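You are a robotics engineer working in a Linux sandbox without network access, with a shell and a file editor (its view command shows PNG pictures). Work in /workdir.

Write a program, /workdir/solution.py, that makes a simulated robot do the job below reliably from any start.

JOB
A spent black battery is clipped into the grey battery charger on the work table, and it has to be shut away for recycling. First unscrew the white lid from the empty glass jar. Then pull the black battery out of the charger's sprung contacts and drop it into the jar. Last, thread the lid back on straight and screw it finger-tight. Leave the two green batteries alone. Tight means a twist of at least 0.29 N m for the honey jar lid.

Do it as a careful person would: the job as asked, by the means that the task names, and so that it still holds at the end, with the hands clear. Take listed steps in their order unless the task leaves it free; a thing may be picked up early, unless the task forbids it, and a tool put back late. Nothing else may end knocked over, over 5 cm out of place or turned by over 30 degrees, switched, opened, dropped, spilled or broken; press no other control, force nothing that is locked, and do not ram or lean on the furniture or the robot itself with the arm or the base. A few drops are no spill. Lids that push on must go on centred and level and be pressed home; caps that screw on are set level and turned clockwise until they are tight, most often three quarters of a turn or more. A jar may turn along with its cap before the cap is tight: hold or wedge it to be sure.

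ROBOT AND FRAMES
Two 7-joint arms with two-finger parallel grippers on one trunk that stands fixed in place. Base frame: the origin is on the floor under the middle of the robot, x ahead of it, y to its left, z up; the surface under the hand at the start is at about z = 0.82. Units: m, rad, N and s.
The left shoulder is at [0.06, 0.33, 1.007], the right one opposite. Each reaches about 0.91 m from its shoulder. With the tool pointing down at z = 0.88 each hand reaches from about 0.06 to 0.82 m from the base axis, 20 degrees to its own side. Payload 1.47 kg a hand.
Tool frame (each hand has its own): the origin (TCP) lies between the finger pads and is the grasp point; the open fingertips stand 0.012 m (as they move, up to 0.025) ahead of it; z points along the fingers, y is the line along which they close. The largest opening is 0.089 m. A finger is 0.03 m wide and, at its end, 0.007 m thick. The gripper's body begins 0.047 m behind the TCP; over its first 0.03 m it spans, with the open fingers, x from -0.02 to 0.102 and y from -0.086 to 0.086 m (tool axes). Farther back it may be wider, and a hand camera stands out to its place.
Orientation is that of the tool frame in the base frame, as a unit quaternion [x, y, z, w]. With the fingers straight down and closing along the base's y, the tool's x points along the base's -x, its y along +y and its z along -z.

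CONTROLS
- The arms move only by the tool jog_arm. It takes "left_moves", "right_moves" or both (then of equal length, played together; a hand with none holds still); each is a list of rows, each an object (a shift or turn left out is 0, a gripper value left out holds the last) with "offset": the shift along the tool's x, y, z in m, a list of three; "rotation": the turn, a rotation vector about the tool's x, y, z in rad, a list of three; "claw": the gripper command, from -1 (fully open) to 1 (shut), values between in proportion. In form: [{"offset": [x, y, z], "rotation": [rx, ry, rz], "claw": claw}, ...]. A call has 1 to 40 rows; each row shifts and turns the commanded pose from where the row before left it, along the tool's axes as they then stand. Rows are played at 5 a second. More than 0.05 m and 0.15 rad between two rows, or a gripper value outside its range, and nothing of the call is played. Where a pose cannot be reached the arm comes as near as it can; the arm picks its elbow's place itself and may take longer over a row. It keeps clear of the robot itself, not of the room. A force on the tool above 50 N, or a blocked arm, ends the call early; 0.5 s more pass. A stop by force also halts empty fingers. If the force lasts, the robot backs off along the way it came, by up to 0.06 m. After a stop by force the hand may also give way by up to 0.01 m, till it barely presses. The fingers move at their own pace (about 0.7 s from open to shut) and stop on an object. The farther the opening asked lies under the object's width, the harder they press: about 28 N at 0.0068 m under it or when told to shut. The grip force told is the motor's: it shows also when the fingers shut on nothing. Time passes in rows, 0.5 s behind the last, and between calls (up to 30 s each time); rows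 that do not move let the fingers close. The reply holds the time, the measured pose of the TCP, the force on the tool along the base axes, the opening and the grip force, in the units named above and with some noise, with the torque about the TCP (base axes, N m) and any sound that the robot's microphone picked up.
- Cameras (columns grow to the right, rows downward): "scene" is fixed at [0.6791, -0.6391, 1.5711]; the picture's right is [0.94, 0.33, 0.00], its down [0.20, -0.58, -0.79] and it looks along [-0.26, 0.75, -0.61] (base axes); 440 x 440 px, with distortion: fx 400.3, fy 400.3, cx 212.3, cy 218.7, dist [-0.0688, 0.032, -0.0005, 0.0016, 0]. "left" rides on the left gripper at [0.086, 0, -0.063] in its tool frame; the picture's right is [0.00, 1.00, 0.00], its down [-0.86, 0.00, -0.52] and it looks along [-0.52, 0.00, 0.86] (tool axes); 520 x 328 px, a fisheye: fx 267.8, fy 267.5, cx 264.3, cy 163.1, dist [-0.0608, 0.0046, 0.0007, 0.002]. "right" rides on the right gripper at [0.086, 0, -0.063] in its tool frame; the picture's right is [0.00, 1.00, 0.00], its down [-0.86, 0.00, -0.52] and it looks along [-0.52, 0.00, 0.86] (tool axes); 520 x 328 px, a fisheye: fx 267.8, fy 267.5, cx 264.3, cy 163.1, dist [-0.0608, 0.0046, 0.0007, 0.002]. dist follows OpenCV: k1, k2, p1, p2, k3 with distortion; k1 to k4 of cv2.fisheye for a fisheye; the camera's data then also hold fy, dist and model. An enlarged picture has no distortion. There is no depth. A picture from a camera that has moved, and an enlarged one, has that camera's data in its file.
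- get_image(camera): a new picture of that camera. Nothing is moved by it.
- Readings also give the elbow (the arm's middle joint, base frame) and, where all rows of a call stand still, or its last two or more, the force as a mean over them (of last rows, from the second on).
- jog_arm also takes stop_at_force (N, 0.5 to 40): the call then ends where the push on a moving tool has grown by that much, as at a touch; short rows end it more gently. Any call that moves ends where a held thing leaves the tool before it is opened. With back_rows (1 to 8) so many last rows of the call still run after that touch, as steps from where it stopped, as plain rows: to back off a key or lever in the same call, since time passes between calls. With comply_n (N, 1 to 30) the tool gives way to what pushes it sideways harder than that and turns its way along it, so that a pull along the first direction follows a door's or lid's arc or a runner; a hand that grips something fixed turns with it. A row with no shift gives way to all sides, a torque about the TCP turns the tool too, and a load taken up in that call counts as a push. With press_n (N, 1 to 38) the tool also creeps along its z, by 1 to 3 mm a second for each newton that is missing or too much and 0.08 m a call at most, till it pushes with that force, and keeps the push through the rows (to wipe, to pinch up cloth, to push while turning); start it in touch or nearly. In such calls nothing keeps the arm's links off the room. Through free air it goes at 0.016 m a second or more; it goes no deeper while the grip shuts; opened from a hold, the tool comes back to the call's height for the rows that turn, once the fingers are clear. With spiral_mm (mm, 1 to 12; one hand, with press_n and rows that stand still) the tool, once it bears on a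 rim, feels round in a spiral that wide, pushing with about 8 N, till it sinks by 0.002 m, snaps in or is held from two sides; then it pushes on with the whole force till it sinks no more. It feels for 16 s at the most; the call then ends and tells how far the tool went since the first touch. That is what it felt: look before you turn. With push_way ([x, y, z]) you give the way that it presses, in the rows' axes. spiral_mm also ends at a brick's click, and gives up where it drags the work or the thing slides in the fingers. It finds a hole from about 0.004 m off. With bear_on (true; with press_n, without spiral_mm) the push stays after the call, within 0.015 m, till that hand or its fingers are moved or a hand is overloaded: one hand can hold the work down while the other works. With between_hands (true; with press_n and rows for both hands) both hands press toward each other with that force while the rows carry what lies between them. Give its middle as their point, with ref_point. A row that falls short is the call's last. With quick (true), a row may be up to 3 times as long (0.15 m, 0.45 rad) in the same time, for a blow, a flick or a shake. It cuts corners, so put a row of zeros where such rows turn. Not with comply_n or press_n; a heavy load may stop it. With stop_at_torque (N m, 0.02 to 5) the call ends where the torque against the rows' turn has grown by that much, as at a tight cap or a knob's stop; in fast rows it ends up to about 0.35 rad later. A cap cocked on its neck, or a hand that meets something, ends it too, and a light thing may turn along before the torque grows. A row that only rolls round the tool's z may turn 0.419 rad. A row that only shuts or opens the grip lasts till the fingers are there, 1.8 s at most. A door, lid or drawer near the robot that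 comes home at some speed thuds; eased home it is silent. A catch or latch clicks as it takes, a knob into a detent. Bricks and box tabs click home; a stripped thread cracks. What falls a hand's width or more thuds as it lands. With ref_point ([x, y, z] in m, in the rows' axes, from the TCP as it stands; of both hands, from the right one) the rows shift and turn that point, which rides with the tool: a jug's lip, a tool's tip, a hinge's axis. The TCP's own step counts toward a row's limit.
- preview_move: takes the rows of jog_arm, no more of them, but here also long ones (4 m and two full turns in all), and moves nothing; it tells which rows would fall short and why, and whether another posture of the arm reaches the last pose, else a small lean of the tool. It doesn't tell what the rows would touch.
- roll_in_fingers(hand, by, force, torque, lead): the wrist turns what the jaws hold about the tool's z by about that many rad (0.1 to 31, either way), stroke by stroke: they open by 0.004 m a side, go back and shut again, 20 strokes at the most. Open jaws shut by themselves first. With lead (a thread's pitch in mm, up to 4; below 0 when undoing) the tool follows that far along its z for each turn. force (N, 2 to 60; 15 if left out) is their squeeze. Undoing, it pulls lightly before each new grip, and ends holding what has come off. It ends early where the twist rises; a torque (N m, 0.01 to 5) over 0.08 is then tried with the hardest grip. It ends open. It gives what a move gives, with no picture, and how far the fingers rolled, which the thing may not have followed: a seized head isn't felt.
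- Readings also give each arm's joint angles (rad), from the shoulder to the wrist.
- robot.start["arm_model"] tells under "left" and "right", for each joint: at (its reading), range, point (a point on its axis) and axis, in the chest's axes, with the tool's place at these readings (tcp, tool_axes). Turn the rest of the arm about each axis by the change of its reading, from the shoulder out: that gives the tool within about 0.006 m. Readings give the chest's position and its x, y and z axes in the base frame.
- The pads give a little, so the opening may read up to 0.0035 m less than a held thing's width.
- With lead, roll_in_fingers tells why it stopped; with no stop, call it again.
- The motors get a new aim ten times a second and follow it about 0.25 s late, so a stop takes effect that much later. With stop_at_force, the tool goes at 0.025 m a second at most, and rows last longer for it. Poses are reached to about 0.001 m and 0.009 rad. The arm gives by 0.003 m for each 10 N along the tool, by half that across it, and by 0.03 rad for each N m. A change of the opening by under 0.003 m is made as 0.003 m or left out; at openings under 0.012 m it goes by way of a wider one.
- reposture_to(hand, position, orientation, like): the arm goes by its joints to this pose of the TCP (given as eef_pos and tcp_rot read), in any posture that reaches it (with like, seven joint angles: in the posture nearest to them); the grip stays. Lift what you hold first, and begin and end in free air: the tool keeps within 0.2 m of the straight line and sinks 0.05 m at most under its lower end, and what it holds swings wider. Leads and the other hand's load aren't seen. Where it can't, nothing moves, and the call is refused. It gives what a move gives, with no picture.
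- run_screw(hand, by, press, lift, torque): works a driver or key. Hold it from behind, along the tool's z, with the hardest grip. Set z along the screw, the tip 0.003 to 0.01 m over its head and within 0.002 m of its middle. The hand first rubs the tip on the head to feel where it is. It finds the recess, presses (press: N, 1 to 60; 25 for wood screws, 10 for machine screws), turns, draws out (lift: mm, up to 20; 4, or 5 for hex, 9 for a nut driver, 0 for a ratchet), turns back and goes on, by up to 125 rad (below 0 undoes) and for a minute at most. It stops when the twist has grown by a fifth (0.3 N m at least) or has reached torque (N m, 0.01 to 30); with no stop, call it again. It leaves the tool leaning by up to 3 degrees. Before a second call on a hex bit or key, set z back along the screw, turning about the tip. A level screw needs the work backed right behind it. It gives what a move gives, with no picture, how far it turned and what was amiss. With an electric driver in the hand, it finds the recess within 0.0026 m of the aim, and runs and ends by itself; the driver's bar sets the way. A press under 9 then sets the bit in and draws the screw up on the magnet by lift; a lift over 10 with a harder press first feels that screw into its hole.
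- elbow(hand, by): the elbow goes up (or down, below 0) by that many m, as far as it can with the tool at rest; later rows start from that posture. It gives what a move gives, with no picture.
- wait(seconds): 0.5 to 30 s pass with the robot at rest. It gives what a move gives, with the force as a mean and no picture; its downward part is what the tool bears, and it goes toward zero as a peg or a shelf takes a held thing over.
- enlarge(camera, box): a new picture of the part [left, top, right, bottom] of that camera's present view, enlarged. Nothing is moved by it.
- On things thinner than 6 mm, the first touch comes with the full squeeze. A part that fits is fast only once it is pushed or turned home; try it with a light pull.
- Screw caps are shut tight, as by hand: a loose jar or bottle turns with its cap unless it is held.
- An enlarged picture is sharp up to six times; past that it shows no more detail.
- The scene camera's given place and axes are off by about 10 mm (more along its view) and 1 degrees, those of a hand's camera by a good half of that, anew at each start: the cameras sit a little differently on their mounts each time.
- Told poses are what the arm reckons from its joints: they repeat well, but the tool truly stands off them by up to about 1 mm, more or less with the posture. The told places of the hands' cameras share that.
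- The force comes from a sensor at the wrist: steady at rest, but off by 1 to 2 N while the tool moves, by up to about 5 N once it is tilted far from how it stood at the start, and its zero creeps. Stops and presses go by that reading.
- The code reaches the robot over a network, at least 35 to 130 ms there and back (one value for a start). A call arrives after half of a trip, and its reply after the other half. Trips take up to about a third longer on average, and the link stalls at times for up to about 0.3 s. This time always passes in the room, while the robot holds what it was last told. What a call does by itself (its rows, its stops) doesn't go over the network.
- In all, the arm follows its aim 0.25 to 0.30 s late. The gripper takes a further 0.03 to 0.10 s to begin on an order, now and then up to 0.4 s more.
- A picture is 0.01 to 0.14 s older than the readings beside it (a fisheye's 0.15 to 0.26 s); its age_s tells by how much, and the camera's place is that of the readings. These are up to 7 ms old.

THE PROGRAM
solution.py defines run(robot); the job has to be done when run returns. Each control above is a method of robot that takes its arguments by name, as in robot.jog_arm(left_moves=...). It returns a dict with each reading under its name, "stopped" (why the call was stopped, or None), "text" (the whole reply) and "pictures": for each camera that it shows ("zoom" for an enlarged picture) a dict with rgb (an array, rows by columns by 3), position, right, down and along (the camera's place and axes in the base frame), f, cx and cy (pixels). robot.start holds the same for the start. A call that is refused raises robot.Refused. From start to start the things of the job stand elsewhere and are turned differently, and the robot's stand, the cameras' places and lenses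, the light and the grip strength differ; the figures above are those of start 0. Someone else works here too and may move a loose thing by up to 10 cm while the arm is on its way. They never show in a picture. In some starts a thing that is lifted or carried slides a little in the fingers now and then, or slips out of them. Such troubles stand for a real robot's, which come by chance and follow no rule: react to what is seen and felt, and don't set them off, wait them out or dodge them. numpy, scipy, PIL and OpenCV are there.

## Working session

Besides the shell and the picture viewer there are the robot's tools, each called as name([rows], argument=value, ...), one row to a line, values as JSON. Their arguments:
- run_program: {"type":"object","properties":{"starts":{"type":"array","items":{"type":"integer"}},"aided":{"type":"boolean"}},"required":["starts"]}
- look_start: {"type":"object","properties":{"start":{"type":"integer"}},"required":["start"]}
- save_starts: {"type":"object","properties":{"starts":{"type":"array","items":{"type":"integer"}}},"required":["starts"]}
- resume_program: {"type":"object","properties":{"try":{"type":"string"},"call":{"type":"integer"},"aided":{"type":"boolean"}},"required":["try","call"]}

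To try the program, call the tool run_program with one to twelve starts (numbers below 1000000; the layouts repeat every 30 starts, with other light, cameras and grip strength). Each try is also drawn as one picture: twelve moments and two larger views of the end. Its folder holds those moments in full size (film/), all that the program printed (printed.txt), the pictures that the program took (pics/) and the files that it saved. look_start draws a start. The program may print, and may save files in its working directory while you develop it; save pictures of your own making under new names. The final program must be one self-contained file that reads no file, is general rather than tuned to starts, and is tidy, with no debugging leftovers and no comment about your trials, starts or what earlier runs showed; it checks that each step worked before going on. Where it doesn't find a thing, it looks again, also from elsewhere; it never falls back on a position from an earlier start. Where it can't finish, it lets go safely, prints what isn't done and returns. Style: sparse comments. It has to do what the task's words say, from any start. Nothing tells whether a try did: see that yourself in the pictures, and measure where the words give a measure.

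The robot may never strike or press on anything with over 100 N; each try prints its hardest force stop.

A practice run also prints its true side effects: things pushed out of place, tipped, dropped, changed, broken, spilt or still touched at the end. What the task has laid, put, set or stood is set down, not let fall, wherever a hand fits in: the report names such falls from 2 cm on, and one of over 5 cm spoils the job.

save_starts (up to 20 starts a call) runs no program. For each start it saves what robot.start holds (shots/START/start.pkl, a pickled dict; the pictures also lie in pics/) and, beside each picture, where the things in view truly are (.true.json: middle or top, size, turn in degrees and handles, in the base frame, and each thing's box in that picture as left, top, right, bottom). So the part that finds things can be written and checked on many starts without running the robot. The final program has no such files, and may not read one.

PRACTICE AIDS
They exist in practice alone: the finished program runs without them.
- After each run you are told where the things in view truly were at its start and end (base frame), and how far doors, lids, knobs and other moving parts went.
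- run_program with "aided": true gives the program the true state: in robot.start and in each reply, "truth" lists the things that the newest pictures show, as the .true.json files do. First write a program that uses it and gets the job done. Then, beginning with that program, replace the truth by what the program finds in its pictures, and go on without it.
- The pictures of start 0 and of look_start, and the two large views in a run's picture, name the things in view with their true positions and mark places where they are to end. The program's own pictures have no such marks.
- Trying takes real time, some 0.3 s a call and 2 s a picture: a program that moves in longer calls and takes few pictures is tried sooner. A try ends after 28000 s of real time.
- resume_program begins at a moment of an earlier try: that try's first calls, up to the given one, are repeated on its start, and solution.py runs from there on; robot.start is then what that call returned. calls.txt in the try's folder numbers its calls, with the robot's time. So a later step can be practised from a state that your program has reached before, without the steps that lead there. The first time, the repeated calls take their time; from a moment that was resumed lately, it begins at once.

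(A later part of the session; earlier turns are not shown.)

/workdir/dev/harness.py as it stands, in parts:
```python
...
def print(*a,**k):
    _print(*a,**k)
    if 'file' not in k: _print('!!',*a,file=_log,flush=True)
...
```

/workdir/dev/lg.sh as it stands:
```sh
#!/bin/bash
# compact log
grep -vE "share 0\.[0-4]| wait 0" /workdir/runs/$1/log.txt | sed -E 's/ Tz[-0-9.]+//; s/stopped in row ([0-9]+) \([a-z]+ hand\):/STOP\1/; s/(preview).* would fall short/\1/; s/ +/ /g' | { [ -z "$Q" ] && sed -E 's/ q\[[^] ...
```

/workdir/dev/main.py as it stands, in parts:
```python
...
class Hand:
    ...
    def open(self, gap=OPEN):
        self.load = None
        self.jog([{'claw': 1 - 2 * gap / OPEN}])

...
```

View /workdir/runs/021_start118/film.png

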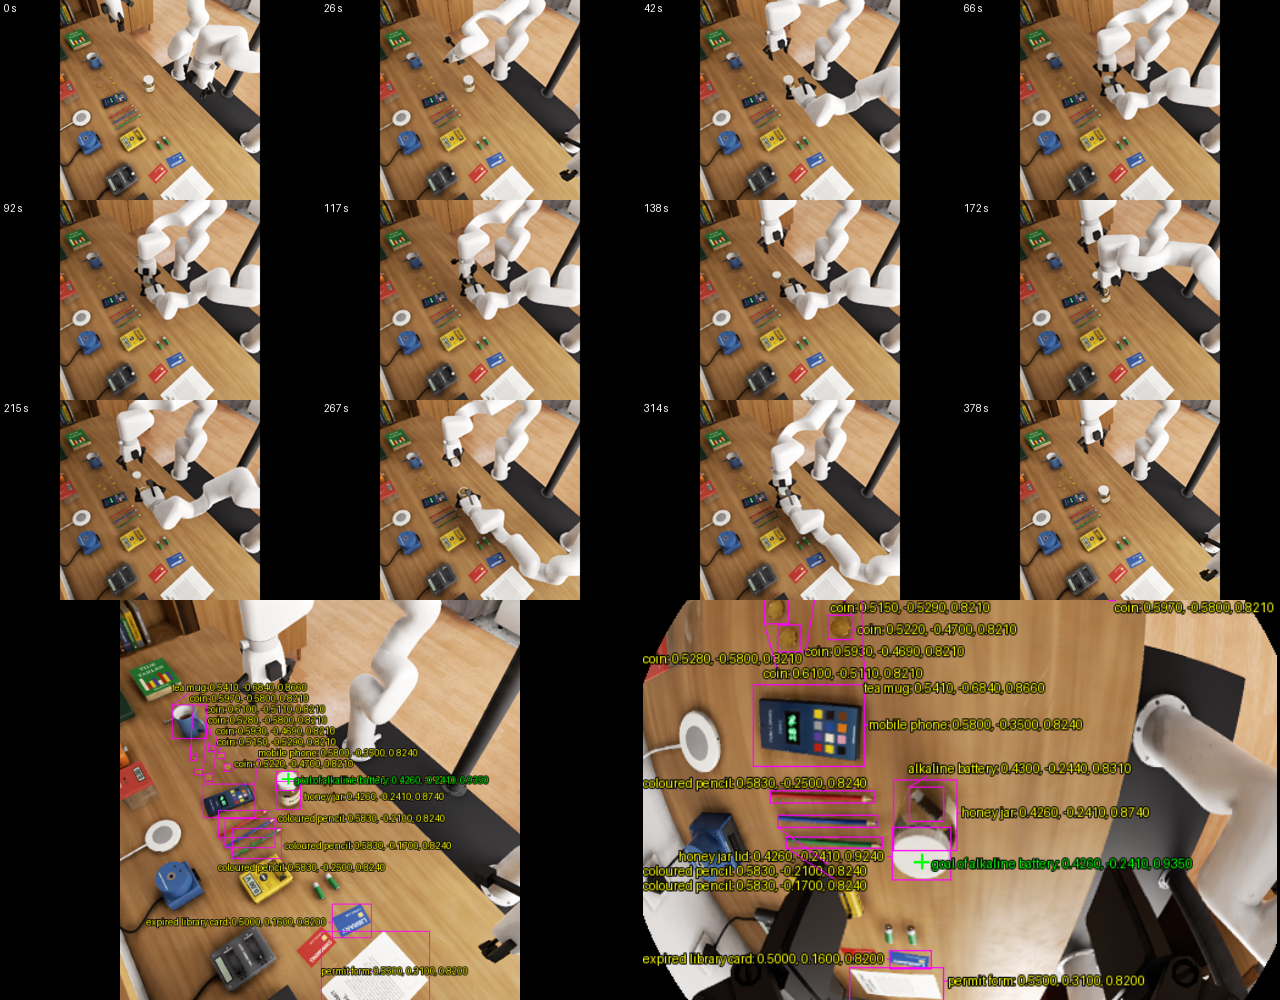

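run_program(starts=[119,120,121,122,123,124,125,126,127,128,129], aided=true)

```text
start 119: the program ran to its end; ended at 365 s after 342 calls; force stops 0; side effects: none; picture: runs/022_start119/film.png
truly, at the start (base frame, m): honey jar middle [0.339, -0.095, 0.874], turned 30.0 degrees; alkaline battery middle [0.815, 0.08, 0.853], turned 90.0 degrees; honey jar lid middle [0.339, -0.095, 0.924], turned 30.0 degrees
truly, at the end (base frame, m): honey jar middle [0.34, -0.095, 0.874], turned 31.0 degrees; alkaline battery middle [0.343, -0.105, 0.831], turned 17.0 degrees; honey jar lid middle [0.34, -0.095, 0.924], turned 78.0 degrees; coin middle [0.622, -0.47, 0.821], turned -173.0 degrees; coin middle [0.615, -0.529, 0.821], turned 120.0 degrees; permit form middle [0.65, 0.31, 0.82], its own corners [[0.54, 0.377, 0.82], [0.55, 0.229, 0.82], [0.76, 0.244, 0.82], [0.749, 0.391, 0.82]], 100% lying open; mobile phone middle [0.68, -0.35, 0.824], turned -100.0 degrees; expired library card middle [0.6, 0.16, 0.82], turned -100.0 degrees; coin middle [0.628, -0.58, 0.821], turned 53.0 degrees; coin middle [0.693, -0.469, 0.821], turned 28.0 degrees; coloured pencil middle [0.683, -0.25, 0.824], turned 178.0 degrees
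truly, parts that move: test bay sprung contact slides from 0 (shut) to 5 (open) mm: -0 at the start, -0 to -0 on the way, -0 at the end; battery tester test button slides from 0 (shut) to 3 (open) mm: -0 at the start, -0 to -0 on the way, -0 at the end; front charging bay sprung contact slides from 0 (shut) to 5 (open) mm: -0 at the start, -0 to -0 on the way, -0 at the end; back charging bay sprung contact slides from 0 (shut) to 5 (open) mm: -0 at the start, -0 to -0 on the way, -0 at the end; card shredder power switch slides from 0 (shut) to 12 (open) mm: 0 at the start, 0 to 0 on the way, 0 at the end; shredder bin slides from 0 (shut) to 100 (open) mm: 0 at the start, 0 to 0 on the way, 0 at the end; sharpener shavings drawer slides from 0 (shut) to 45 (open) mm: -0 at the start, -0 to -0 on the way, -0 at the end
The battery is shut in the jar.

start 120: the program ran to its end; ended at 387 s after 351 calls; force stops 0; side effects: none; picture: runs/022_start120/film.png
truly, at the start (base frame, m): honey jar middle [0.378, -0.088, 0.874], turned 74.0 degrees; alkaline battery middle [0.765, 0.08, 0.853], turned 90.0 degrees; honey jar lid middle [0.378, -0.088, 0.924], turned 74.0 degrees; rechargeable battery middle [0.529, 0.05, 0.827], turned -91.0 degrees; expired library card middle [0.55, 0.16, 0.82], turned -100.0 degrees; rechargeable battery middle [0.574, 0.05, 0.827], turned -98.0 degrees; test bay sprung contact middle [0.635, -0.036, 0.851], slid to -0.0 (shut 0.0, open 0.005); coloured pencil middle [0.633, -0.21, 0.824], turned 179.0 degrees; coloured pencil middle [0.633, -0.17, 0.824], turned 179.0 degrees; coloured pencil middle [0.633, -0.25, 0.824], turned 178.0 degrees
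truly, at the end (base frame, m): honey jar middle [0.375, -0.087, 0.874], turned 72.0 degrees; alkaline battery middle [0.382, -0.089, 0.831], turned 88.0 degrees; honey jar lid middle [0.375, -0.087, 0.924], turned 100.0 degrees; coin middle [0.572, -0.47, 0.821], turned -173.0 degrees; coin middle [0.565, -0.529, 0.821], turned 120.0 degrees; permit form middle [0.6, 0.31, 0.82], its own corners [[0.49, 0.377, 0.82], [0.5, 0.229, 0.82], [0.71, 0.244, 0.82], [0.699, 0.391, 0.82]], 100% lying open; mobile phone middle [0.63, -0.35, 0.824], turned -100.0 degrees; coin middle [0.643, -0.469, 0.821], turned 28.0 degrees; coin middle [0.578, -0.58, 0.821], turned 53.0 degrees; expired library card middle [0.55, 0.16, 0.82], turned -100.0 degrees; coloured pencil middle [0.633, -0.25, 0.824], turned 178.0 degrees; coloured pencil middle [0.633, -0.21, 0.824], turned 179.0 degrees; coin middle [0.66, -0.511, 0.821], turned -39.0 degrees; card shredder power switch middle [0.79, 0.326, 1.012], slid to 0.0 (shut 0.0, open 0.012); coloured pencil middle [0.633, -0.17, 0.824], turned 179.0 degrees; coin middle [0.647, -0.58, 0.821], turned -106.0 degrees
truly, parts that move: test bay sprung contact slides from 0 (shut) to 5 (open) mm: -0 at the start, -0 to -0 on the way, -0 at the end; card shredder power switch slides from 0 (shut) to 12 (open) mm: 0 at the start, 0 to 0 on the way, 0 at the end; battery tester test button slides from 0 (shut) to 3 (open) mm: -0 at the start, -0 to -0 on the way, -0 at the end; front charging bay sprung contact slides from 0 (shut) to 5 (open) mm: -0 at the start, -0 to -0 on the way, -0 at the end; back charging bay sprung contact slides from 0 (shut) to 5 (open) mm: -0 at the start, -0 to -0 on the way, -0 at the end; shredder bin slides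 from 0 (shut) to 100 (open) mm: 0 at the start, 0 to 0 on the way, 0 at the end; sharpener shavings drawer slides from 0 (shut) to 45 (open) mm: -0 at the start, -0 to -0 on the way, -0 at the end
The battery is shut in the jar.

start 121: the program ran to its end; ended at 443 s after 410 calls; force stops 0; side effects: none; picture: runs/022_start121/film.png
truly, at the start (base frame, m): honey jar middle [0.32, -0.257, 0.874], turned -173.0 degrees; alkaline battery middle [0.715, 0.03, 0.853], turned 90.0 degrees; honey jar lid middle [0.32, -0.257, 0.924], turned -173.0 degrees; rechargeable battery middle [0.479, 0.0, 0.827], turned -91.0 degrees; coloured pencil middle [0.583, -0.3, 0.824], turned 178.0 degrees; coloured pencil middle [0.583, -0.26, 0.824], turned 179.0 degrees; mobile phone middle [0.58, -0.4, 0.824], turned -100.0 degrees; coloured pencil middle [0.583, -0.22, 0.824], turned 179.0 degrees; rechargeable battery middle [0.524, 0.0, 0.827], turned -98.0 degrees; coin middle [0.522, -0.52, 0.821], turned -173.0 degrees; expired library card middle [0.5, 0.11, 0.82], turned -100.0 degrees
truly, at the end (base frame, m): honey jar middle [0.364, -0.172, 0.874], turned -162.0 degrees; alkaline battery middle [0.368, -0.17, 0.831], turned 58.0 degrees; honey jar lid middle [0.364, -0.172, 0.924], turned -123.0 degrees; mobile phone middle [0.58, -0.4, 0.824], turned -100.0 degrees; coin middle [0.522, -0.52, 0.821], turned -173.0 degrees; permit form middle [0.55, 0.26, 0.82], its own corners [[0.44, 0.327, 0.82], [0.45, 0.179, 0.82], [0.66, 0.194, 0.82], [0.649, 0.341, 0.82]], 100% lying open; coloured pencil middle [0.583, -0.3, 0.824], turned 178.0 degrees; coloured pencil middle [0.583, -0.26, 0.824], turned 179.0 degrees; coin middle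 [0.515, -0.579, 0.821], turned 120.0 degrees; coin middle [0.593, -0.519, 0.821], turned 28.0 degrees; coloured pencil middle [0.583, -0.22, 0.824], turned 179.0 degrees; card shredder power switch middle [0.74, 0.276, 1.012], slid to 0.0 (shut 0.0, open 0.012); coin middle [0.528, -0.63, 0.821], turned 53.0 degrees; coin middle [0.61, -0.561, 0.821], turned -39.0 degrees; expired library card middle [0.5, 0.11, 0.82], turned -100.0 degrees; copier lid middle [0.741, 0.559, 0.994], turned to -0.0 degrees (shut 0.0, open 88.0)
truly, parts that move: card shredder power switch slides from 0 (shut) to 12 (open) mm: 0 at the start, 0 to 0 on the way, 0 at the end; copier lid turns from 0 (shut) to 88 (open) degrees: -0 at the start, -0 to -0 on the way, -0 at the end; battery tester test button slides from 0 (shut) to 3 (open) mm: -0 at the start, -0 to -0 on the way, -0 at the end; test bay sprung contact slides from 0 (shut) to 5 (open) mm: -0 at the start, -0 to -0 on the way, -0 at the end; front charging bay sprung contact slides from 0 (shut) to 5 (open) mm: -0 at the start, -0 to -0 on the way, -0 at the end; back charging bay sprung contact slides from 0 (shut) to 5 (open) mm: -0 at the start, -0 to -0 on the way, -0 at the end; shredder bin slides from 0 (shut) to 100 (open) mm: 0 at the start, 0 to 0 on the way, 0 at the end; sharpener shavings drawer slides from 0 (shut) to 45 (open) mm: -0 at the start, -0 to -0 on the way, -0 at the end
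Trouble: the jar is not where it was
Trouble: the left hand lost what it held
The battery is shut in the jar.

start 122: the program ran to its end; ended at 415 s after 354 calls; force stops 0; side effects: none; picture: runs/022_start122/film.png
truly, at the start (base frame, m): honey jar middle [0.258, -0.11, 0.874], turned 122.0 degrees; alkaline battery middle [0.715, 0.08, 0.853], turned 90.0 degrees; honey jar lid middle [0.258, -0.11, 0.924], turned 122.0 degrees; rechargeable battery middle [0.479, 0.05, 0.827], turned -91.0 degrees; rechargeable battery middle [0.524, 0.05, 0.827], turned -98.0 degrees; expired library card middle [0.5, 0.16, 0.82], turned -100.0 degrees; test bay sprung contact middle [0.585, -0.036, 0.851], slid to -0.0 (shut 0.0, open 0.005)
truly, at the end (base frame, m): honey jar middle [0.259, -0.112, 0.874], turned 125.0 degrees; alkaline battery middle [0.255, -0.115, 0.831], turned 140.0 degrees; coin middle [0.522, -0.47, 0.821], turned -173.0 degrees; honey jar lid middle [0.259, -0.112, 0.924], turned 137.0 degrees; permit form middle [0.55, 0.31, 0.82], its own corners [[0.44, 0.377, 0.82], [0.45, 0.229, 0.82], [0.66, 0.244, 0.82], [0.649, 0.391, 0.82]], 100% lying open; mobile phone middle [0.58, -0.35, 0.824], turned -100.0 degrees; coin middle [0.515, -0.529, 0.821], turned 120.0 degrees; coin middle [0.593, -0.469, 0.821], turned 28.0 degrees; coloured pencil middle [0.583, -0.25, 0.824], turned 178.0 degrees; coin middle [0.528, -0.58, 0.821], turned 53.0 degrees; card shredder power switch middle [0.74, 0.326, 1.012], slid to 0.0 (shut 0.0, open 0.012); expired library card middle [0.5, 0.16, 0.82], turned -100.0 degrees; coloured pencil middle [0.583, -0.21, 0.824], turned 179.0 degrees; coin middle [0.61, -0.511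, 0.821], turned -39.0 degrees; coloured pencil middle [0.583, -0.17, 0.824], turned 179.0 degrees; coin middle [0.597, -0.58, 0.821], turned -106.0 degrees
truly, parts that move: test bay sprung contact slides from 0 (shut) to 5 (open) mm: -0 at the start, -0 to -0 on the way, -0 at the end; card shredder power switch slides from 0 (shut) to 12 (open) mm: 0 at the start, 0 to 0 on the way, 0 at the end; battery tester test button slides from 0 (shut) to 3 (open) mm: -0 at the start, -0 to -0 on the way, -0 at the end; front charging bay sprung contact slides from 0 (shut) to 5 (open) mm: -0 at the start, -0 to -0 on the way, -0 at the end; back charging bay sprung contact slides from 0 (shut) to 5 (open) mm: -0 at the start, -0 to -0 on the way, -0 at the end; shredder bin slides from 0 (shut) to 100 (open) mm: 0 at the start, 0 to 0 on the way, 0 at the end; sharpener shavings drawer slides from 0 (shut) to 45 (open) mm: -0 at the start, -0 to -0 on the way, -0 at the end
The battery is shut in the jar.

start 123: the program ran to its end; ended at 381 s after 351 calls; force stops 0; side effects: none; picture: runs/022_start123/film.png
truly, at the start (base frame, m): honey jar middle [0.499, -0.057, 0.874], turned -54.0 degrees; alkaline battery middle [0.815, 0.03, 0.853], turned 90.0 degrees; honey jar lid middle [0.499, -0.057, 0.924], turned -54.0 degrees
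truly, at the end (base frame, m): honey jar middle [0.498, -0.057, 0.874], turned -55.0 degrees; alkaline battery middle [0.487, -0.061, 0.831], turned 117.0 degrees; honey jar lid middle [0.498, -0.057, 0.924], turned -20.0 degrees; coin middle [0.622, -0.52, 0.821], turned -173.0 degrees; mobile phone middle [0.68, -0.4, 0.824], turned -100.0 degrees; permit form middle [0.65, 0.26, 0.82], its own corners [[0.54, 0.327, 0.82], [0.55, 0.179, 0.82], [0.76, 0.194, 0.82], [0.749, 0.341, 0.82]], 100% lying open; coin middle [0.615, -0.579, 0.821], turned 120.0 degrees; coloured pencil middle [0.683, -0.3, 0.824], turned 178.0 degrees; coloured pencil middle [0.683, -0.26, 0.824], turned 179.0 degrees
truly, parts that move: test bay sprung contact slides from 0 (shut) to 5 (open) mm: -0 at the start, -0 to -0 on the way, -0 at the end; battery tester test button slides from 0 (shut) to 3 (open) mm: -0 at the start, -0 to -0 on the way, -0 at the end; front charging bay sprung contact slides from 0 (shut) to 5 (open) mm: -0 at the start, -0 to -0 on the way, -0 at the end; card shredder power switch slides from 0 (shut) to 12 (open) mm: 0 at the start, 0 to 0 on the way, 0 at the end; back charging bay sprung contact slides from 0 (shut) to 5 (open) mm: -0 at the start, -0 to -0 on the way, -0 at the end; shredder bin slides from 0 (shut) to 100 (open) mm: 0 at the start, 0 to 0 on the way, 0 at the end; sharpener shavings drawer slides from 0 (shut) to 45 (open) mm: -0 at the start, -0 to -0 on the way, -0 at the end
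The battery is shut in the jar.

start 124: the program ran to its end; ended at 395 s after 366 calls; force stops 0; side effects: none; picture: runs/022_start124/film.png
truly, at the start (base frame, m): honey jar middle [0.373, 0.026, 0.874], turned -110.0 degrees; alkaline battery middle [0.815, 0.13, 0.853], turned 90.0 degrees; honey jar lid middle [0.373, 0.026, 0.924], turned -110.0 degrees; rechargeable battery middle [0.579, 0.1, 0.827], turned -91.0 degrees; expired library card middle [0.6, 0.21, 0.82], turned -100.0 degrees; rechargeable battery middle [0.624, 0.1, 0.827], turned -98.0 degrees
truly, at the end (base frame, m): honey jar middle [0.372, 0.026, 0.874], turned -111.0 degrees; alkaline battery middle [0.37, 0.033, 0.831], turned 45.0 degrees; coin middle [0.622, -0.42, 0.821], turned -173.0 degrees; coin middle [0.615, -0.479, 0.821], turned 120.0 degrees; honey jar lid middle [0.372, 0.026, 0.924], turned -76.0 degrees; permit form middle [0.65, 0.36, 0.82], its own corners [[0.54, 0.427, 0.82], [0.55, 0.279, 0.82], [0.76, 0.294, 0.82], [0.749, 0.441, 0.82]], 100% lying open; expired library card middle [0.6, 0.21, 0.82], turned -100.0 degrees; coin middle [0.628, -0.53, 0.821], turned 53.0 degrees; mobile phone middle [0.68, -0.3, 0.824], turned -100.0 degrees; coin middle [0.693, -0.419, 0.821], turned 28.0 degrees
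truly, parts that move: test bay sprung contact slides from 0 (shut) to 5 (open) mm: -0 at the start, -0 to -0 on the way, -0 at the end; battery tester test button slides from 0 (shut) to 3 (open) mm: -0 at the start, -0 to -0 on the way, -0 at the end; front charging bay sprung contact slides from 0 (shut) to 5 (open) mm: -0 at the start, -0 to -0 on the way, -0 at the end; back charging bay sprung contact slides from 0 (shut) to 5 (open) mm: -0 at the start, -0 to -0 on the way, -0 at the end; card shredder power switch slides from 0 (shut) to 12 (open) mm: 0 at the start, 0 to 0 on the way, 0 at the end; shredder bin slides from 0 (shut) to 100 (open) mm: 0 at the start, 0 to 0 on the way, 0 at the end; sharpener shavings drawer slides from 0 (shut) to 45 (open) mm: -0 at the start, -0 to -0 on the way, -0 at the end
The battery is shut in the jar.

start 125: the program ran to its end; ended at 408 s after 386 calls; force stops 0; side effects: none; picture: runs/022_start125/film.png
truly, at the start (base frame, m): honey jar middle [0.315, -0.007, 0.874], turned 39.0 degrees; alkaline battery middle [0.765, 0.08, 0.853], turned 90.0 degrees; honey jar lid middle [0.315, -0.007, 0.924], turned 39.0 degrees; rechargeable battery middle [0.529, 0.05, 0.827], turned -91.0 degrees; expired library card middle [0.55, 0.16, 0.82], turned -100.0 degrees; rechargeable battery middle [0.574, 0.05, 0.827], turned -98.0 degrees
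truly, at the end (base frame, m): honey jar middle [0.371, 0.015, 0.874], turned 41.0 degrees; alkaline battery middle [0.36, 0.006, 0.848], turned 34.0 degrees; coin middle [0.572, -0.47, 0.821], turned -173.0 degrees; coin middle [0.565, -0.529, 0.821], turned 120.0 degrees; permit form middle [0.6, 0.31, 0.82], its own corners [[0.49, 0.376, 0.82], [0.5, 0.229, 0.82], [0.71, 0.244, 0.82], [0.7, 0.391, 0.82]], 100% lying open; mobile phone middle [0.63, -0.35, 0.824], turned -100.0 degrees; coin middle [0.643, -0.469, 0.821], turned 28.0 degrees; coin middle [0.578, -0.58, 0.821], turned 53.0 degrees; honey jar lid middle [0.371, 0.015, 0.924], turned 53.0 degrees; expired library card middle [0.55, 0.16, 0.82], turned -100.0 degrees; coloured pencil middle [0.633, -0.25, 0.824], turned 178.0 degrees; coloured pencil middle [0.633, -0.21, 0.824], turned 179.0 degrees; coin middle [0.66, -0.511, 0.821], turned -39.0 degrees; card shredder power switch middle [0.79, 0.326, 1.012], slid to 0.0 (shut 0.0, open 0.012); coloured pencil middle [0.633, -0.17, 0.824], turned 179.0 degrees; coin middle [0.647, -0.58, 0.821], turned -106.0 degrees
truly, parts that move: card shredder power switch slides from 0 (shut) to 12 (open) mm: 0 at the start, 0 to 0 on the way, 0 at the end; test bay sprung contact slides from 0 (shut) to 5 (open) mm: -0 at the start, -0 to -0 on the way, -0 at the end; battery tester test button slides from 0 (shut) to 3 (open) mm: -0 at the start, -0 to -0 on the way, -0 at the end; front charging bay sprung contact slides from 0 (shut) to 5 (open) mm: -0 at the start, -0 to -0 on the way, -0 at the end; back charging bay sprung contact slides from 0 (shut) to 5 (open) mm: -0 at the start, -0 to -0 on the way, -0 at the end; shredder bin slides from 0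 (shut) to 100 (open) mm: 0 at the start, 0 to 0 on the way, 0 at the end; sharpener shavings drawer slides from 0 (shut) to 45 (open) mm: -0 at the start, -0 to -0 on the way, -0 at the end
Trouble: the jar is not where it was
The battery is shut in the jar.

start 126: the program ran to its end; ended at 390 s after 350 calls; force stops 0; side effects: none; picture: runs/022_start126/film.png
truly, at the start (base frame, m): honey jar middle [0.454, -0.125, 0.874], turned 179.0 degrees; alkaline battery middle [0.765, 0.13, 0.853], turned 90.0 degrees; honey jar lid middle [0.454, -0.125, 0.924], turned 179.0 degrees; rechargeable battery middle [0.529, 0.1, 0.827], turned -91.0 degrees; rechargeable battery middle [0.574, 0.1, 0.827], turned -98.0 degrees; expired library card middle [0.55, 0.21, 0.82], turned -100.0 degrees
truly, at the end (base frame, m): honey jar middle [0.453, -0.125, 0.874], turned 178.0 degrees; alkaline battery middle [0.452, -0.121, 0.831], turned 110.0 degrees; honey jar lid middle [0.453, -0.125, 0.924], turned -137.0 degrees; coin middle [0.572, -0.42, 0.821], turned -173.0 degrees; coin middle [0.565, -0.479, 0.821], turned 120.0 degrees; permit form middle [0.6, 0.36, 0.82], its own corners [[0.49, 0.427, 0.82], [0.5, 0.279, 0.82], [0.71, 0.294, 0.82], [0.699, 0.441, 0.82]], 100% lying open; expired library card middle [0.55, 0.21, 0.82], turned -100.0 degrees; coin middle [0.578, -0.53, 0.821], turned 53.0 degrees; mobile phone middle [0.63, -0.3, 0.824], turned -100.0 degrees; coin middle [0.643, -0.419, 0.821], turned 28.0 degrees; coin middle [0.66, -0.461, 0.821], turned -39.0 degrees; coin middle [0.647, -0.53, 0.821], turned -106.0 degrees; tea mug middle [0.591, -0.634, 0.866], turned 120.0 degrees; coloured pencil middle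 [0.633, -0.2, 0.824], turned 178.0 degrees; card shredder power switch middle [0.79, 0.376, 1.012], slid to 0.0 (shut 0.0, open 0.012); rechargeable battery middle [0.529, 0.1, 0.827], turned -91.0 degrees
truly, parts that move: card shredder power switch slides from 0 (shut) to 12 (open) mm: 0 at the start, 0 to 0 on the way, 0 at the end; test bay sprung contact slides from 0 (shut) to 5 (open) mm: -0 at the start, -0 to -0 on the way, -0 at the end; battery tester test button slides from 0 (shut) to 3 (open) mm: -0 at the start, -0 to -0 on the way, -0 at the end; front charging bay sprung contact slides from 0 (shut) to 5 (open) mm: -0 at the start, -0 to -0 on the way, -0 at the end; back charging bay sprung contact slides from 0 (shut) to 5 (open) mm: -0 at the start, -0 to -0 on the way, -0 at the end; shredder bin slides from 0 (shut) to 100 (open) mm: 0 at the start, 0 to 0 on the way, 0 at the end; sharpener shavings drawer slides from 0 (shut) to 45 (open) mm: -0 at the start, -0 to -0 on the way, -0 at the end
The battery is shut in the jar.

start 127: the program ran to its end; ended at 415 s after 409 calls; force stops 0; side effects: none; picture: runs/022_start127/film.png
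truly, at the start (base frame, m): honey jar middle [0.39, -0.068, 0.874], turned -95.0 degrees; alkaline battery middle [0.765, 0.13, 0.853], turned 90.0 degrees; honey jar lid middle [0.39, -0.068, 0.924], turned -95.0 degrees; rechargeable battery middle [0.529, 0.1, 0.827], turned -91.0 degrees; coloured pencil middle [0.633, -0.16, 0.824], turned 179.0 degrees; coloured pencil middle [0.633, -0.12, 0.824], turned 179.0 degrees; expired library card middle [0.55, 0.21, 0.82], turned -100.0 degrees; coloured pencil middle [0.633, -0.2, 0.824], turned 178.0 degrees; rechargeable battery middle [0.574, 0.1, 0.827], turned -98.0 degrees; mobile phone middle [0.63, -0.3, 0.824], turned -100.0 degrees
truly, at the end (base frame, m): honey jar middle [0.39, -0.068, 0.874], turned -95.0 degrees; alkaline battery middle [0.388, -0.063, 0.831], turned 123.0 degrees; coin middle [0.572, -0.42, 0.821], turned -173.0 degrees; coin middle [0.565, -0.479, 0.821], turned 120.0 degrees; honey jar lid middle [0.39, -0.068, 0.924], turned -83.0 degrees; permit form middle [0.6, 0.36, 0.82], its own corners [[0.49, 0.427, 0.82], [0.5, 0.279, 0.82], [0.71, 0.294, 0.82], [0.699, 0.441, 0.82]], 100% lying open; coin middle [0.578, -0.53, 0.821], turned 53.0 degrees; expired library card middle [0.55, 0.21, 0.82], turned -100.0 degrees; mobile phone middle [0.63, -0.3, 0.824], turned -100.0 degrees; coin middle [0.643, -0.419, 0.821], turned 28.0 degrees; coin middle [0.66, -0.461, 0.821], turned -39.0 degrees; coin middle [0.647, -0.53, 0.821], turned -106.0 degrees; tea mug middle [0.591, -0.634, 0.866], turned 120.0 degrees; coloured pencil middle [0.633, -0.2, 0.824], turned 178.0 degrees; card shredder power switch middle [0.79, 0.376, 1.012], slid to 0.0 (shut 0.0, open 0.012); rechargeable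 battery middle [0.529, 0.1, 0.827], turned -91.0 degrees
truly, parts that move: card shredder power switch slides from 0 (shut) to 12 (open) mm: 0 at the start, 0 to 0 on the way, 0 at the end; battery tester test button slides from 0 (shut) to 3 (open) mm: -0 at the start, -0 to -0 on the way, -0 at the end; test bay sprung contact slides from 0 (shut) to 5 (open) mm: -0 at the start, -0 to -0 on the way, -0 at the end; front charging bay sprung contact slides from 0 (shut) to 5 (open) mm: -0 at the start, -0 to -0 on the way, -0 at the end; back charging bay sprung contact slides from 0 (shut) to 5 (open) mm: -0 at the start, -0 to -0 on the way, -0 at the end; sharpener shavings drawer slides from 0 (shut) to 45 (open) mm: -0 at the start, -0 to -0 on the way, -0 at the end; shredder bin slides from 0 (shut) to 100 (open) mm: 0 at the start, 0 to 0 on the way, 0 at the end
The battery is shut in the jar.

start 128: the program ran to its end; ended at 491 s after 464 calls; force stops 0; side effects: none; picture: runs/022_start128/film.png
truly, at the start (base frame, m): honey jar middle [0.284, 0.123, 0.874], turned 26.0 degrees; alkaline battery middle [0.765, 0.08, 0.853], turned 90.0 degrees; honey jar lid middle [0.284, 0.123, 0.924], turned 26.0 degrees; rechargeable battery middle [0.529, 0.05, 0.827], turned -91.0 degrees; rechargeable battery middle [0.574, 0.05, 0.827], turned -98.0 degrees
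truly, at the end (base frame, m): honey jar middle [0.283, 0.123, 0.874], turned 24.0 degrees; alkaline battery middle [0.279, 0.122, 0.831], turned 84.0 degrees; honey jar lid middle [0.283, 0.123, 0.924], turned 19.0 degrees; coin middle [0.572, -0.47, 0.821], turned -173.0 degrees; coin middle [0.565, -0.529, 0.821], turned 120.0 degrees; permit form middle [0.6, 0.31, 0.82], its own corners [[0.49, 0.377, 0.82], [0.5, 0.229, 0.82], [0.71, 0.244, 0.82], [0.699, 0.391, 0.82]], 100% lying open; mobile phone middle [0.63, -0.35, 0.824], turned -100.0 degrees; coin middle [0.643, -0.469, 0.821], turned 28.0 degrees; coin middle [0.578, -0.58, 0.821], turned 53.0 degrees; expired library card middle [0.55, 0.16, 0.82], turned -100.0 degrees; coloured pencil middle [0.633, -0.25, 0.824], turned 178.0 degrees; coloured pencil middle [0.633, -0.21, 0.824], turned 179.0 degrees; coin middle [0.66, -0.511, 0.821], turned -39.0 degrees; card shredder power switch middle [0.79, 0.326, 1.012], slid to 0.0 (shut 0.0, open 0.012); coloured pencil middle [0.633, -0.17, 0.824], turned 179.0 degrees; coin middle [0.647, -0.58, 0.821], turned -106.0 degrees
truly, parts that move: card shredder power switch slides from 0 (shut) to 12 (open) mm: 0 at the start, 0 to 0 on the way, 0 at the end; battery tester test button slides from 0 (shut) to 3 (open) mm: -0 at the start, -0 to -0 on the way, -0 at the end; test bay sprung contact slides from 0 (shut) to 5 (open) mm: -0 at the start, -0 to -0 on the way, -0 at the end; front charging bay sprung contact slides from 0 (shut) to 5 (open) mm: -0 at the start, -0 to -0 on the way, -0 at the end; back charging bay sprung contact slides from 0 (shut) to 5 (open) mm: -0 at the start, -0 to -0 on the way, -0 at the end; shredder bin slides from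 0 (shut) to 100 (open) mm: 0 at the start, 0 to 0 on the way, 0 at the end
Trouble: the jar is not where it was
The battery is shut in the jar.

start 129: the program ran to its end; ended at 390 s after 362 calls; force stops 0; side effects: none; picture: runs/022_start129/film.png
truly, at the start (base frame, m): honey jar middle [0.366, -0.037, 0.874], turned -101.0 degrees; alkaline battery middle [0.765, 0.13, 0.853], turned 90.0 degrees; honey jar lid middle [0.366, -0.037, 0.924], turned -101.0 degrees; rechargeable battery middle [0.529, 0.1, 0.827], turned -91.0 degrees; expired library card middle [0.55, 0.21, 0.82], turned -100.0 degrees; rechargeable battery middle [0.574, 0.1, 0.827], turned -98.0 degrees
truly, at the end (base frame, m): honey jar middle [0.363, -0.037, 0.874], turned -103.0 degrees; alkaline battery middle [0.362, -0.034, 0.831], turned 50.0 degrees; coin middle [0.572, -0.42, 0.821], turned -173.0 degrees; coin middle [0.565, -0.479, 0.821], turned 120.0 degrees; permit form middle [0.6, 0.36, 0.82], its own corners [[0.49, 0.427, 0.82], [0.5, 0.279, 0.82], [0.71, 0.294, 0.82], [0.699, 0.441, 0.82]], 100% lying open; expired library card middle [0.55, 0.21, 0.82], turned -100.0 degrees; coin middle [0.578, -0.53, 0.821], turned 53.0 degrees; honey jar lid middle [0.363, -0.037, 0.924], turned -66.0 degrees; mobile phone middle [0.63, -0.3, 0.824], turned -100.0 degrees; coin middle [0.643, -0.419, 0.821], turned 28.0 degrees; coin middle [0.66, -0.461, 0.821], turned -39.0 degrees; coin middle [0.647, -0.53, 0.821], turned -106.0 degrees; tea mug middle [0.591, -0.634, 0.866], turned 120.0 degrees; coloured pencil middle [0.633, -0.2, 0.824], turned 178.0 degrees; card shredder power switch middle [0.79, 0.376, 1.012], slid to 0.0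 (shut 0.0, open 0.012); rechargeable battery middle [0.529, 0.1, 0.827], turned -91.0 degrees
truly, parts that move: card shredder power switch slides from 0 (shut) to 12 (open) mm: 0 at the start, 0 to 0 on the way, 0 at the end; battery tester test button slides from 0 (shut) to 3 (open) mm: -0 at the start, -0 to -0 on the way, -0 at the end; test bay sprung contact slides from 0 (shut) to 5 (open) mm: -0 at the start, -0 to -0 on the way, -0 at the end; front charging bay sprung contact slides from 0 (shut) to 5 (open) mm: -0 at the start, -0 to -0 on the way, -0 at the end; back charging bay sprung contact slides from 0 (shut) to 5 (open) mm: -0 at the start, -0 to -0 on the way, -0 at the end; shredder bin slides from 0 (shut) to 100 (open) mm: 0 at the start, 0 to 0 on the way, 0 at the end; sharpener shavings drawer slides from 0 (shut) to 45 (open) mm: -0 at the start, -0 to -0 on the way, -0 at the end
The battery is shut in the jar.
```

```bash
cd /workdir; for r in runs/022_*; do echo $r $(grep -E "INJAR" $r/log.txt | awk '{print $2}') CAL $(grep CAL $r/log.txt | awk '{print $NF}'); done; W=150 bash dev/lg.sh 022_start128 | grep -B8 -A3 "Trouble"; grep -B3 "Trouble" runs/022_start128/log.txt | grep SEE; echo; W=150 bash dev/lg.sh 022_start121 | grep -B7 -A42 "lost what" | grep -v withdraw
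```

```text
runs/022_start119 0.0 0.144 CAL 0.87 0.79
runs/022_start120 0.0 0.162 CAL 0.94 0.97
runs/022_start121 0.0 0.0 0.289 CAL 0.98 0.88
runs/022_start122 0.0 0.152 CAL 0.9 0.85
runs/022_start123 0.0 0.285 CAL 0.9 0.77
runs/022_start124 0.0 0.259 CAL 0.99 0.91
runs/022_start125 0.0 0.139 CAL 0.96 0.89
runs/022_start126 0.0 0.276 CAL 0.93 1.0
runs/022_start127 0.0 0.282 CAL 0.93 0.97
runs/022_start128 0.0 0.194 CAL 0.81 0.97
runs/022_start129 0.0 0.168 CAL 0.97 0.96
 26.0 calibrate r jog_ 1 p[0.3799 -0.4207 1.0095] g0.0235 F[0.2 -0.1 0.0] 
 28.4 calibrate r jog_ 1 p[0.3799 -0.4207 1.0095] g0.0596 F[0.2 0.0 0.0] 
 30.8 calibrate r jog_ 1 p[0.3799 -0.4207 1.0095] g0.0884 F[0.2 -0.1 -0.1] 
 CAL [2.6 -3.1 -1.8 -9.3 18.8 -5.3] 0.97
 34.5 prepare r jog_ 6 p[0.3803 -0.3798 1.1200] g0.0884 F[0.2 0.1 -0.2] 
 36.2 search r jog_ 5 p[0.3806 -0.2193 1.1110] g0.0884 F[0.2 -0.4 -0.2] 
 SEE shut r pic8 [0.2988 0.0499 0.9349] share 0.60 err[14.8 -73.1 3.9] tilt0
 39.9 locate_jar r jog_ 6 p[0.2985 -0.0402 1.0595] g0.0884 F[0.3 -0.2 -0.2] 
!! Trouble: the jar is not where it was
 42.0 withdraw r jog_ 1 p[0.2989 -0.0402 1.0596] g0.0884 F[0.0 -0.1 -0.2] 
 44.8 withdraw r jog_11 p[0.3797 -0.3806 1.1206] g0.0884 F[0.2 0.3 0.1] 
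 45.6 withdraw r jog_ 1 p[0.3795 -0.3802 1.1204] g0.0884 F[0.2 0.3 -0.1] 
     SEE shut r pic14 [0.2917 0.0531 0.9293] share 0.00 err[7.7 -69.9 -1.7] tilt0

 195.9 pick_cell l jog_ 1 p[0.6931 0.0290 0.9135] g0.0224 F[-0.2 -0.6 1.2] 
 197.0 pick_cell l jog_ 2 p[0.7021 0.0277 0.8886] g0.0224 F[0.0 -0.4 1.6] 
 199.8 pick_cell l jog_11 p[0.7070 0.0279 0.8744] g0.0224 F[-0.4 -0.4 1.2] 
 200.9 pick_cell l jog_ 1 p[0.7070 0.0279 0.8743] g0.0144 F[-0.3 -0.8 1.1] 
 203.4 pick_cell l jog_ 4 p[0.7075 0.0275 0.8906] g0.0144 F[-0.1 -0.6 1.0] cell@[-3 0 22] tilt0 
 204.8 pick_cell l jog_ 4 p[0.6619 0.0492 0.8905] g0.0144 F[-0.3 -0.8 0.9] cell@[-3 1 23] tilt1 
 206.3 pick_cell l jog_ 3 p[0.6345 0.0487 0.9652] g0.0000 F[0.0 -0.2 1.5] cell@[-4 22 139] tilt87 heard: thud STOP3 the held thing left the tool; the 
!! Trouble: the left hand lost what it held
 216.4 search r jog_ 4 p[0.3621 -0.2527 1.0921] g0.0888 F[-0.1 0.1 -0.4] 
 SEE collar r pic47 [0.3638 -0.1712 0.9108] share 0.96 err[-0.2 0.8 -1.6] tilt0
 218.9 locate_jar r jog_ 1 p[0.3642 -0.2619 1.0596] g0.0888 F[-0.2 0.1 -0.2] 
 SEE collar r pic49 [0.3637 -0.1707 0.9112] share 0.85 err[-0.3 1.3 -1.2] tilt0
 221.7 cell_in_jar r jog_ 4 p[0.3796 -0.3797 1.1206] g0.0888 F[-0.2 0.0 -0.5] 
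 225.5 cell_in_jar l jog_16 p[0.3699 -0.1424 1.0007] g0.0888 F[1.4 0.6 -2.9] 
 SEE collar l pic51 [0.3636 -0.1730 0.9138] share 1.00 err[-0.4 -1.0 1.4] tilt0
 INJAR 0.0
 229.0 cell_in_jar l jog_ 7 p[0.3819 -0.0733 1.0600] g0.0888 F[0.0 0.3 -0.6] 
 231.5 find_cell l jog_ 8 p[0.6409 0.0284 1.0604] g0.0888 F[0.3 -0.7 1.9] 
 SEE cell l pic55 [0.5838 0.1708 0.8513 -0.0046] share 0.50 err[-80.2 117.8 24.3] tilt106
 SEE cell l pic56 [0.6642 0.0509 0.8243 1.5720] share 0.88 err[0.2 -2.1 -2.7] tilt106
 SEE fallen l pic59 [0.6642 0.0511 0.8240 1.5704] share 1.00 err[0.2 -1.9 -3.0] tilt106
 SEE fallen l pic61 [0.6641 0.0510 0.8240 1.5696] share 1.00 err[0.1 -2.0 -3.0] tilt106
 GRASP w0.0145 s0 z[0.00 -0.00 -1.00] x[-0.00 -1.00 0.00] final True cost 0.00 best 0.00
 240.5 pick_cell l jog_ 4 p[0.6635 0.0510 0.9699] g0.0888 F[-0.2 0.0 -0.6] 
 242.5 pick_cell l jog_ 1 p[0.6634 0.0509 0.9687] g0.0400 F[-0.3 -0.1 -0.7] 
 SEE fallen l pic63 [0.6637 0.0519 0.8250 1.5721] share 0.98 err[-0.3 -1.1 -2.0] tilt106
 GRASP w0.0145 s0 z[0.00 0.00 -1.00] x[0.00 -1.00 0.00] final True cost 0.03 best 0.03
 245.3 pick_cell l jog_ 1 p[0.6636 0.0516 0.9549] g0.0400 F[0.0 -0.2 -0.5] 
 246.2 pick_cell l jog_ 1 p[0.6638 0.0519 0.9549] g0.0400 F[-0.1 -0.3 -0.4] 
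 SEE fallen l pic65 [0.6635 0.0519 0.8248 1.5728] share 0.86 err[-0.5 -1.1 -2.2] tilt106
 248.9 pick_cell l jog_ 2 p[0.6633 0.0510 0.8903] g0.0400 F[0.1 -0.2 0.5] 
 SEE fallen l pic67 [0.6637 0.0526 0.8255 1.5735] share 0.98 err[-0.3 -0.4 -1.5] tilt106
 251.7 pick_cell l jog_ 1 p[0.6633 0.0512 0.8900] g0.0220 F[-0.2 0.1 -0.6] 
 252.7 pick_cell l jog_ 2 p[0.6635 0.0520 0.8632] g0.0220 F[-0.5 -0.2 -0.2] 
 253.6 pick_cell l jog_ 1 p[0.6642 0.0507 0.8632] g0.0220 F[-0.2 0.1 -0.2] 
 254.4 pick_cell l jog_ 1 p[0.6627 0.0508 0.8635] g0.0220 F[-0.3 -0.6 0.1] 
 255.2 pick_cell l jog_ 1 p[0.6642 0.0520 0.8638] g0.0220 F[0.1 -0.1 -0.1] 
 258.8 pick_cell l jog_14 p[0.6642 0.0514 0.8452] g0.0220 F[-0.2 0.4 0.8] STOP14 the force on the tool changed by as much as was asked; the commanded 
 259.7 pick_cell l jog_ 1 p[0.6637 0.0513 0.8461] g0.0220 F[-0.4 0.2 -0.1] 
 260.7 pick_cell l jog_ 1 p[0.6638 0.0513 0.8462] g0.0144 F[-0.5 0.2 0.0] 
 263.3 pick_cell l jog_ 4 p[0.6640 0.0522 0.8615] g0.0144 F[-0.1 -0.1 -0.7] cell@[-2 -0 20] tilt106 
 264.5 pick_cell l jog_ 3 p[0.6639 0.0525 0.9649] g0.0144 F[0.0 0.4 -0.5] cell@[-2 -0 19] tilt106 
 265.9 drop_cell l jog_ 4 p[0.5999 0.0520 0.9651] g0.0144 F[-0.3 -0.8 1.0] cell@[-2 -0 19] tilt84 
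 269.3 drop_cell l jog_13 p[0.3821 -0.0747 0.9849] g0.0144 F[2.6 1.5 -4.8] cell@[-2 0 19] tilt93 
```

```bash
cd /workdir/dev; python rec.py 022_start128:7,8 022_start121:55; grep "SEE" ../runs/022_start128/log.txt | head -12 | cut -c1-110; echo; for r in ../runs/02[12]_*; do python - $r <<'EOF'
import sys,pickle,numpy as np
R=pickle.load(open(sys.argv[1]+'/ex.pkl','rb')); o={}
for e in R:
    if not e['truth']: continue
    err=np.linalg.norm((e['state'][:2]-np.array(e['truth']['centre'][:2])))
    k=e['name'][:3]+('+' if err<0.006 else '-'); o.setdefault(k,[]).append(e['share'])
print(sys.argv[1][-3:],' '.join(f"{k}{(min if k[-1]=='+' else max)(v):.2f}" for k,v in sorted(o.items())))
EOF
done
```

```text
     SEE shut r pic8 [0.2988 0.0499 0.9349] share 0.60 err[14.8 -73.1 3.9] tilt0
     SEE shut r pic9 [0.2999 0.0465 0.9255] share 0.00 err[15.9 -76.5 -5.5] tilt0
     SEE shut r pic10 [0.1958 -0.3144 0.9240] share 0.00 err[-88.2 -437.4 -7.0] tilt0
     SEE shut r pic11 [0.6077 -0.1259 0.9241] share 0.00 err[323.7 -248.9 -6.9] tilt0
     SEE shut r pic12 [0.2649 -0.0054 0.9140] share 0.00 err[-19.1 -128.4 -17.0] tilt0
     SEE shut r pic14 [0.2917 0.0531 0.9293] share 0.00 err[7.7 -69.9 -1.7] tilt0
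     SEE shut r pic16 [0.1974 0.1949 0.9229] share 0.28 err[-86.6 71.9 -8.1] tilt0
     SEE shut r pic17 [0.2832 0.1266 0.9296] share 0.79 err[-0.8 3.6 -1.4] tilt0
     SEE shut r pic19 [0.2835 0.1254 0.9300] share 0.85 err[-0.5 2.4 -1.0] tilt0
     SEE shut r pic21 [0.2835 0.1237 0.9315] share 0.83 err[-0.5 0.7 0.5] tilt0
     SEE shut r pic23 [0.2835 0.1236 0.9315] share 0.83 err[-0.5 0.6 0.5] tilt0
     SEE shut r pic25 [0.2834 0.1236 0.9316] share 0.83 err[-0.6 0.6 0.6] tilt0

116 cel+0.86 cel-0.31 col+0.81 fal+0.86 fal-0.31 lid+0.86 shu+0.72 shu-0.00
117 cel+0.79 col+0.78 lid+0.83 shu+0.78 shu-0.11
118 cel+0.93 col+0.84 col-0.06 lid+0.81 shu+0.74 shu-0.21
144 cel+0.86 col+0.79 lid+0.84 shu+0.83 shu-0.20
119 cel+0.86 col+0.72 lid+0.80 shu+0.73 shu-0.00
120 cel+0.71 cel-0.36 col+0.82 lid+0.81 shu+0.73 shu-0.00
121 cel+0.86 cel-0.50 col+0.78 col-0.00 fal+0.86 lid+0.86 shu+0.72 shu-0.00
122 cel+0.79 col+0.51 lid+0.64 shu+0.74 shu-0.28
123 cel+0.86 col+0.83 lid+0.68 shu+0.72 shu-0.19
124 cel+0.83 cel-0.31 col+0.64 lid+0.84 shu+0.74 shu-0.00
125 cel+0.71 cel-0.31 col+0.69 col-0.10 lid+0.83 shu+0.73 shu-0.15
126 cel+0.74 cel-0.29 col+0.84 lid+0.80 shu+0.91 shu-0.00
127 cel+0.83 cel-0.50 col+0.80 fal+0.71 fal-0.38 lid+0.88 shu+0.73 shu-0.00
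128 cel+0.71 cel-0.26 col+0.82 lid+0.79 shu+0.79 shu-0.60
129 cel+0.71 cel-0.40 col+0.73 lid+0.91 shu+0.80 shu-0.00
```

View /workdir/dev/v.png

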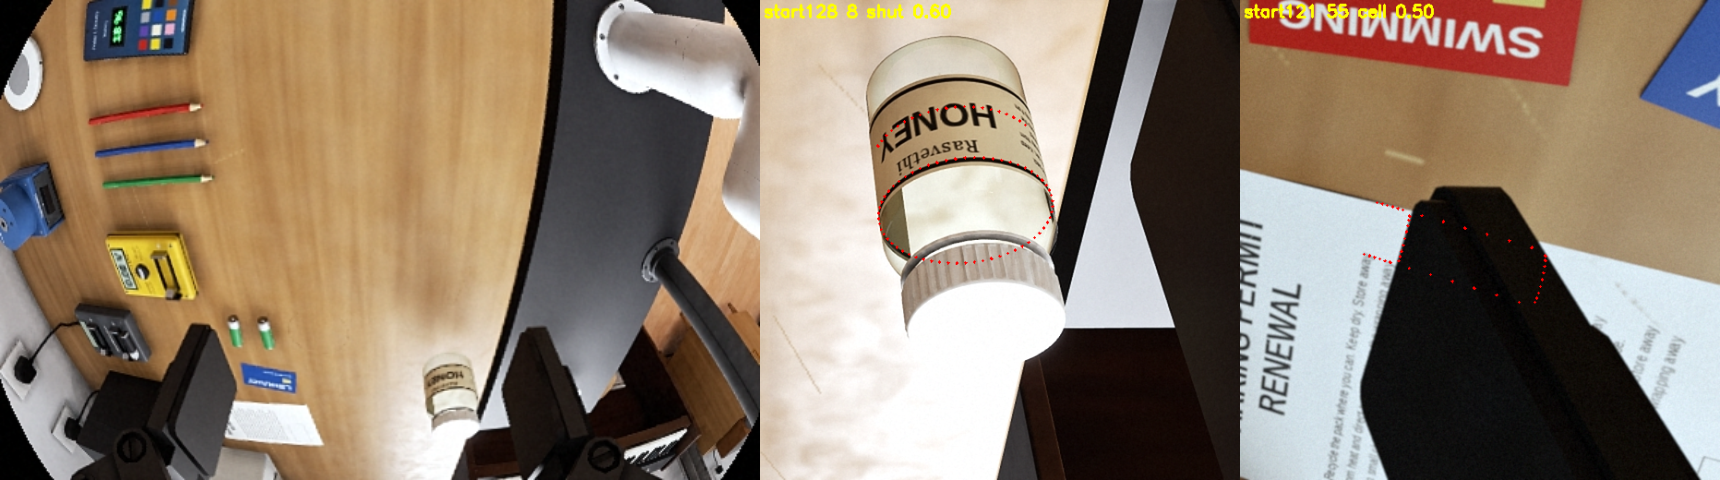

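```bash
cd /workdir/dev; for r in 122 123 124 125; do grep "SEE" ../runs/022_start$r/log.txt | grep -E "share 0\.[56]" | sed "s/^ */$r /" | cut -c1-120; done
```

```text
122 SEE collar r pic46 [0.2586 -0.1102 0.9116] share 0.64 err[0.6 0.8 -0.8] tilt0
122 SEE collar r pic48 [0.2587 -0.1096 0.9107] share 0.51 err[0.7 1.4 -1.7] tilt0
122 SEE lid r pic74 [0.2607 -0.1164 0.9553 0.1703 0.0747] share 0.64 err[1.7 -5.4 -0.7] tilt0
123 SEE lid r pic75 [0.4967 -0.0556 0.9566 -0.0080 -0.0043] share 0.68 err[-1.3 1.4 -1.4] tilt0
124 SEE collar r pic47 [0.3726 0.0283 0.9108] share 0.64 err[-0.4 2.3 -1.6] tilt0
125 SEE collar r pic65 [0.3713 0.0157 0.9110] share 0.69 err[0.3 0.7 -1.4] tilt0
```

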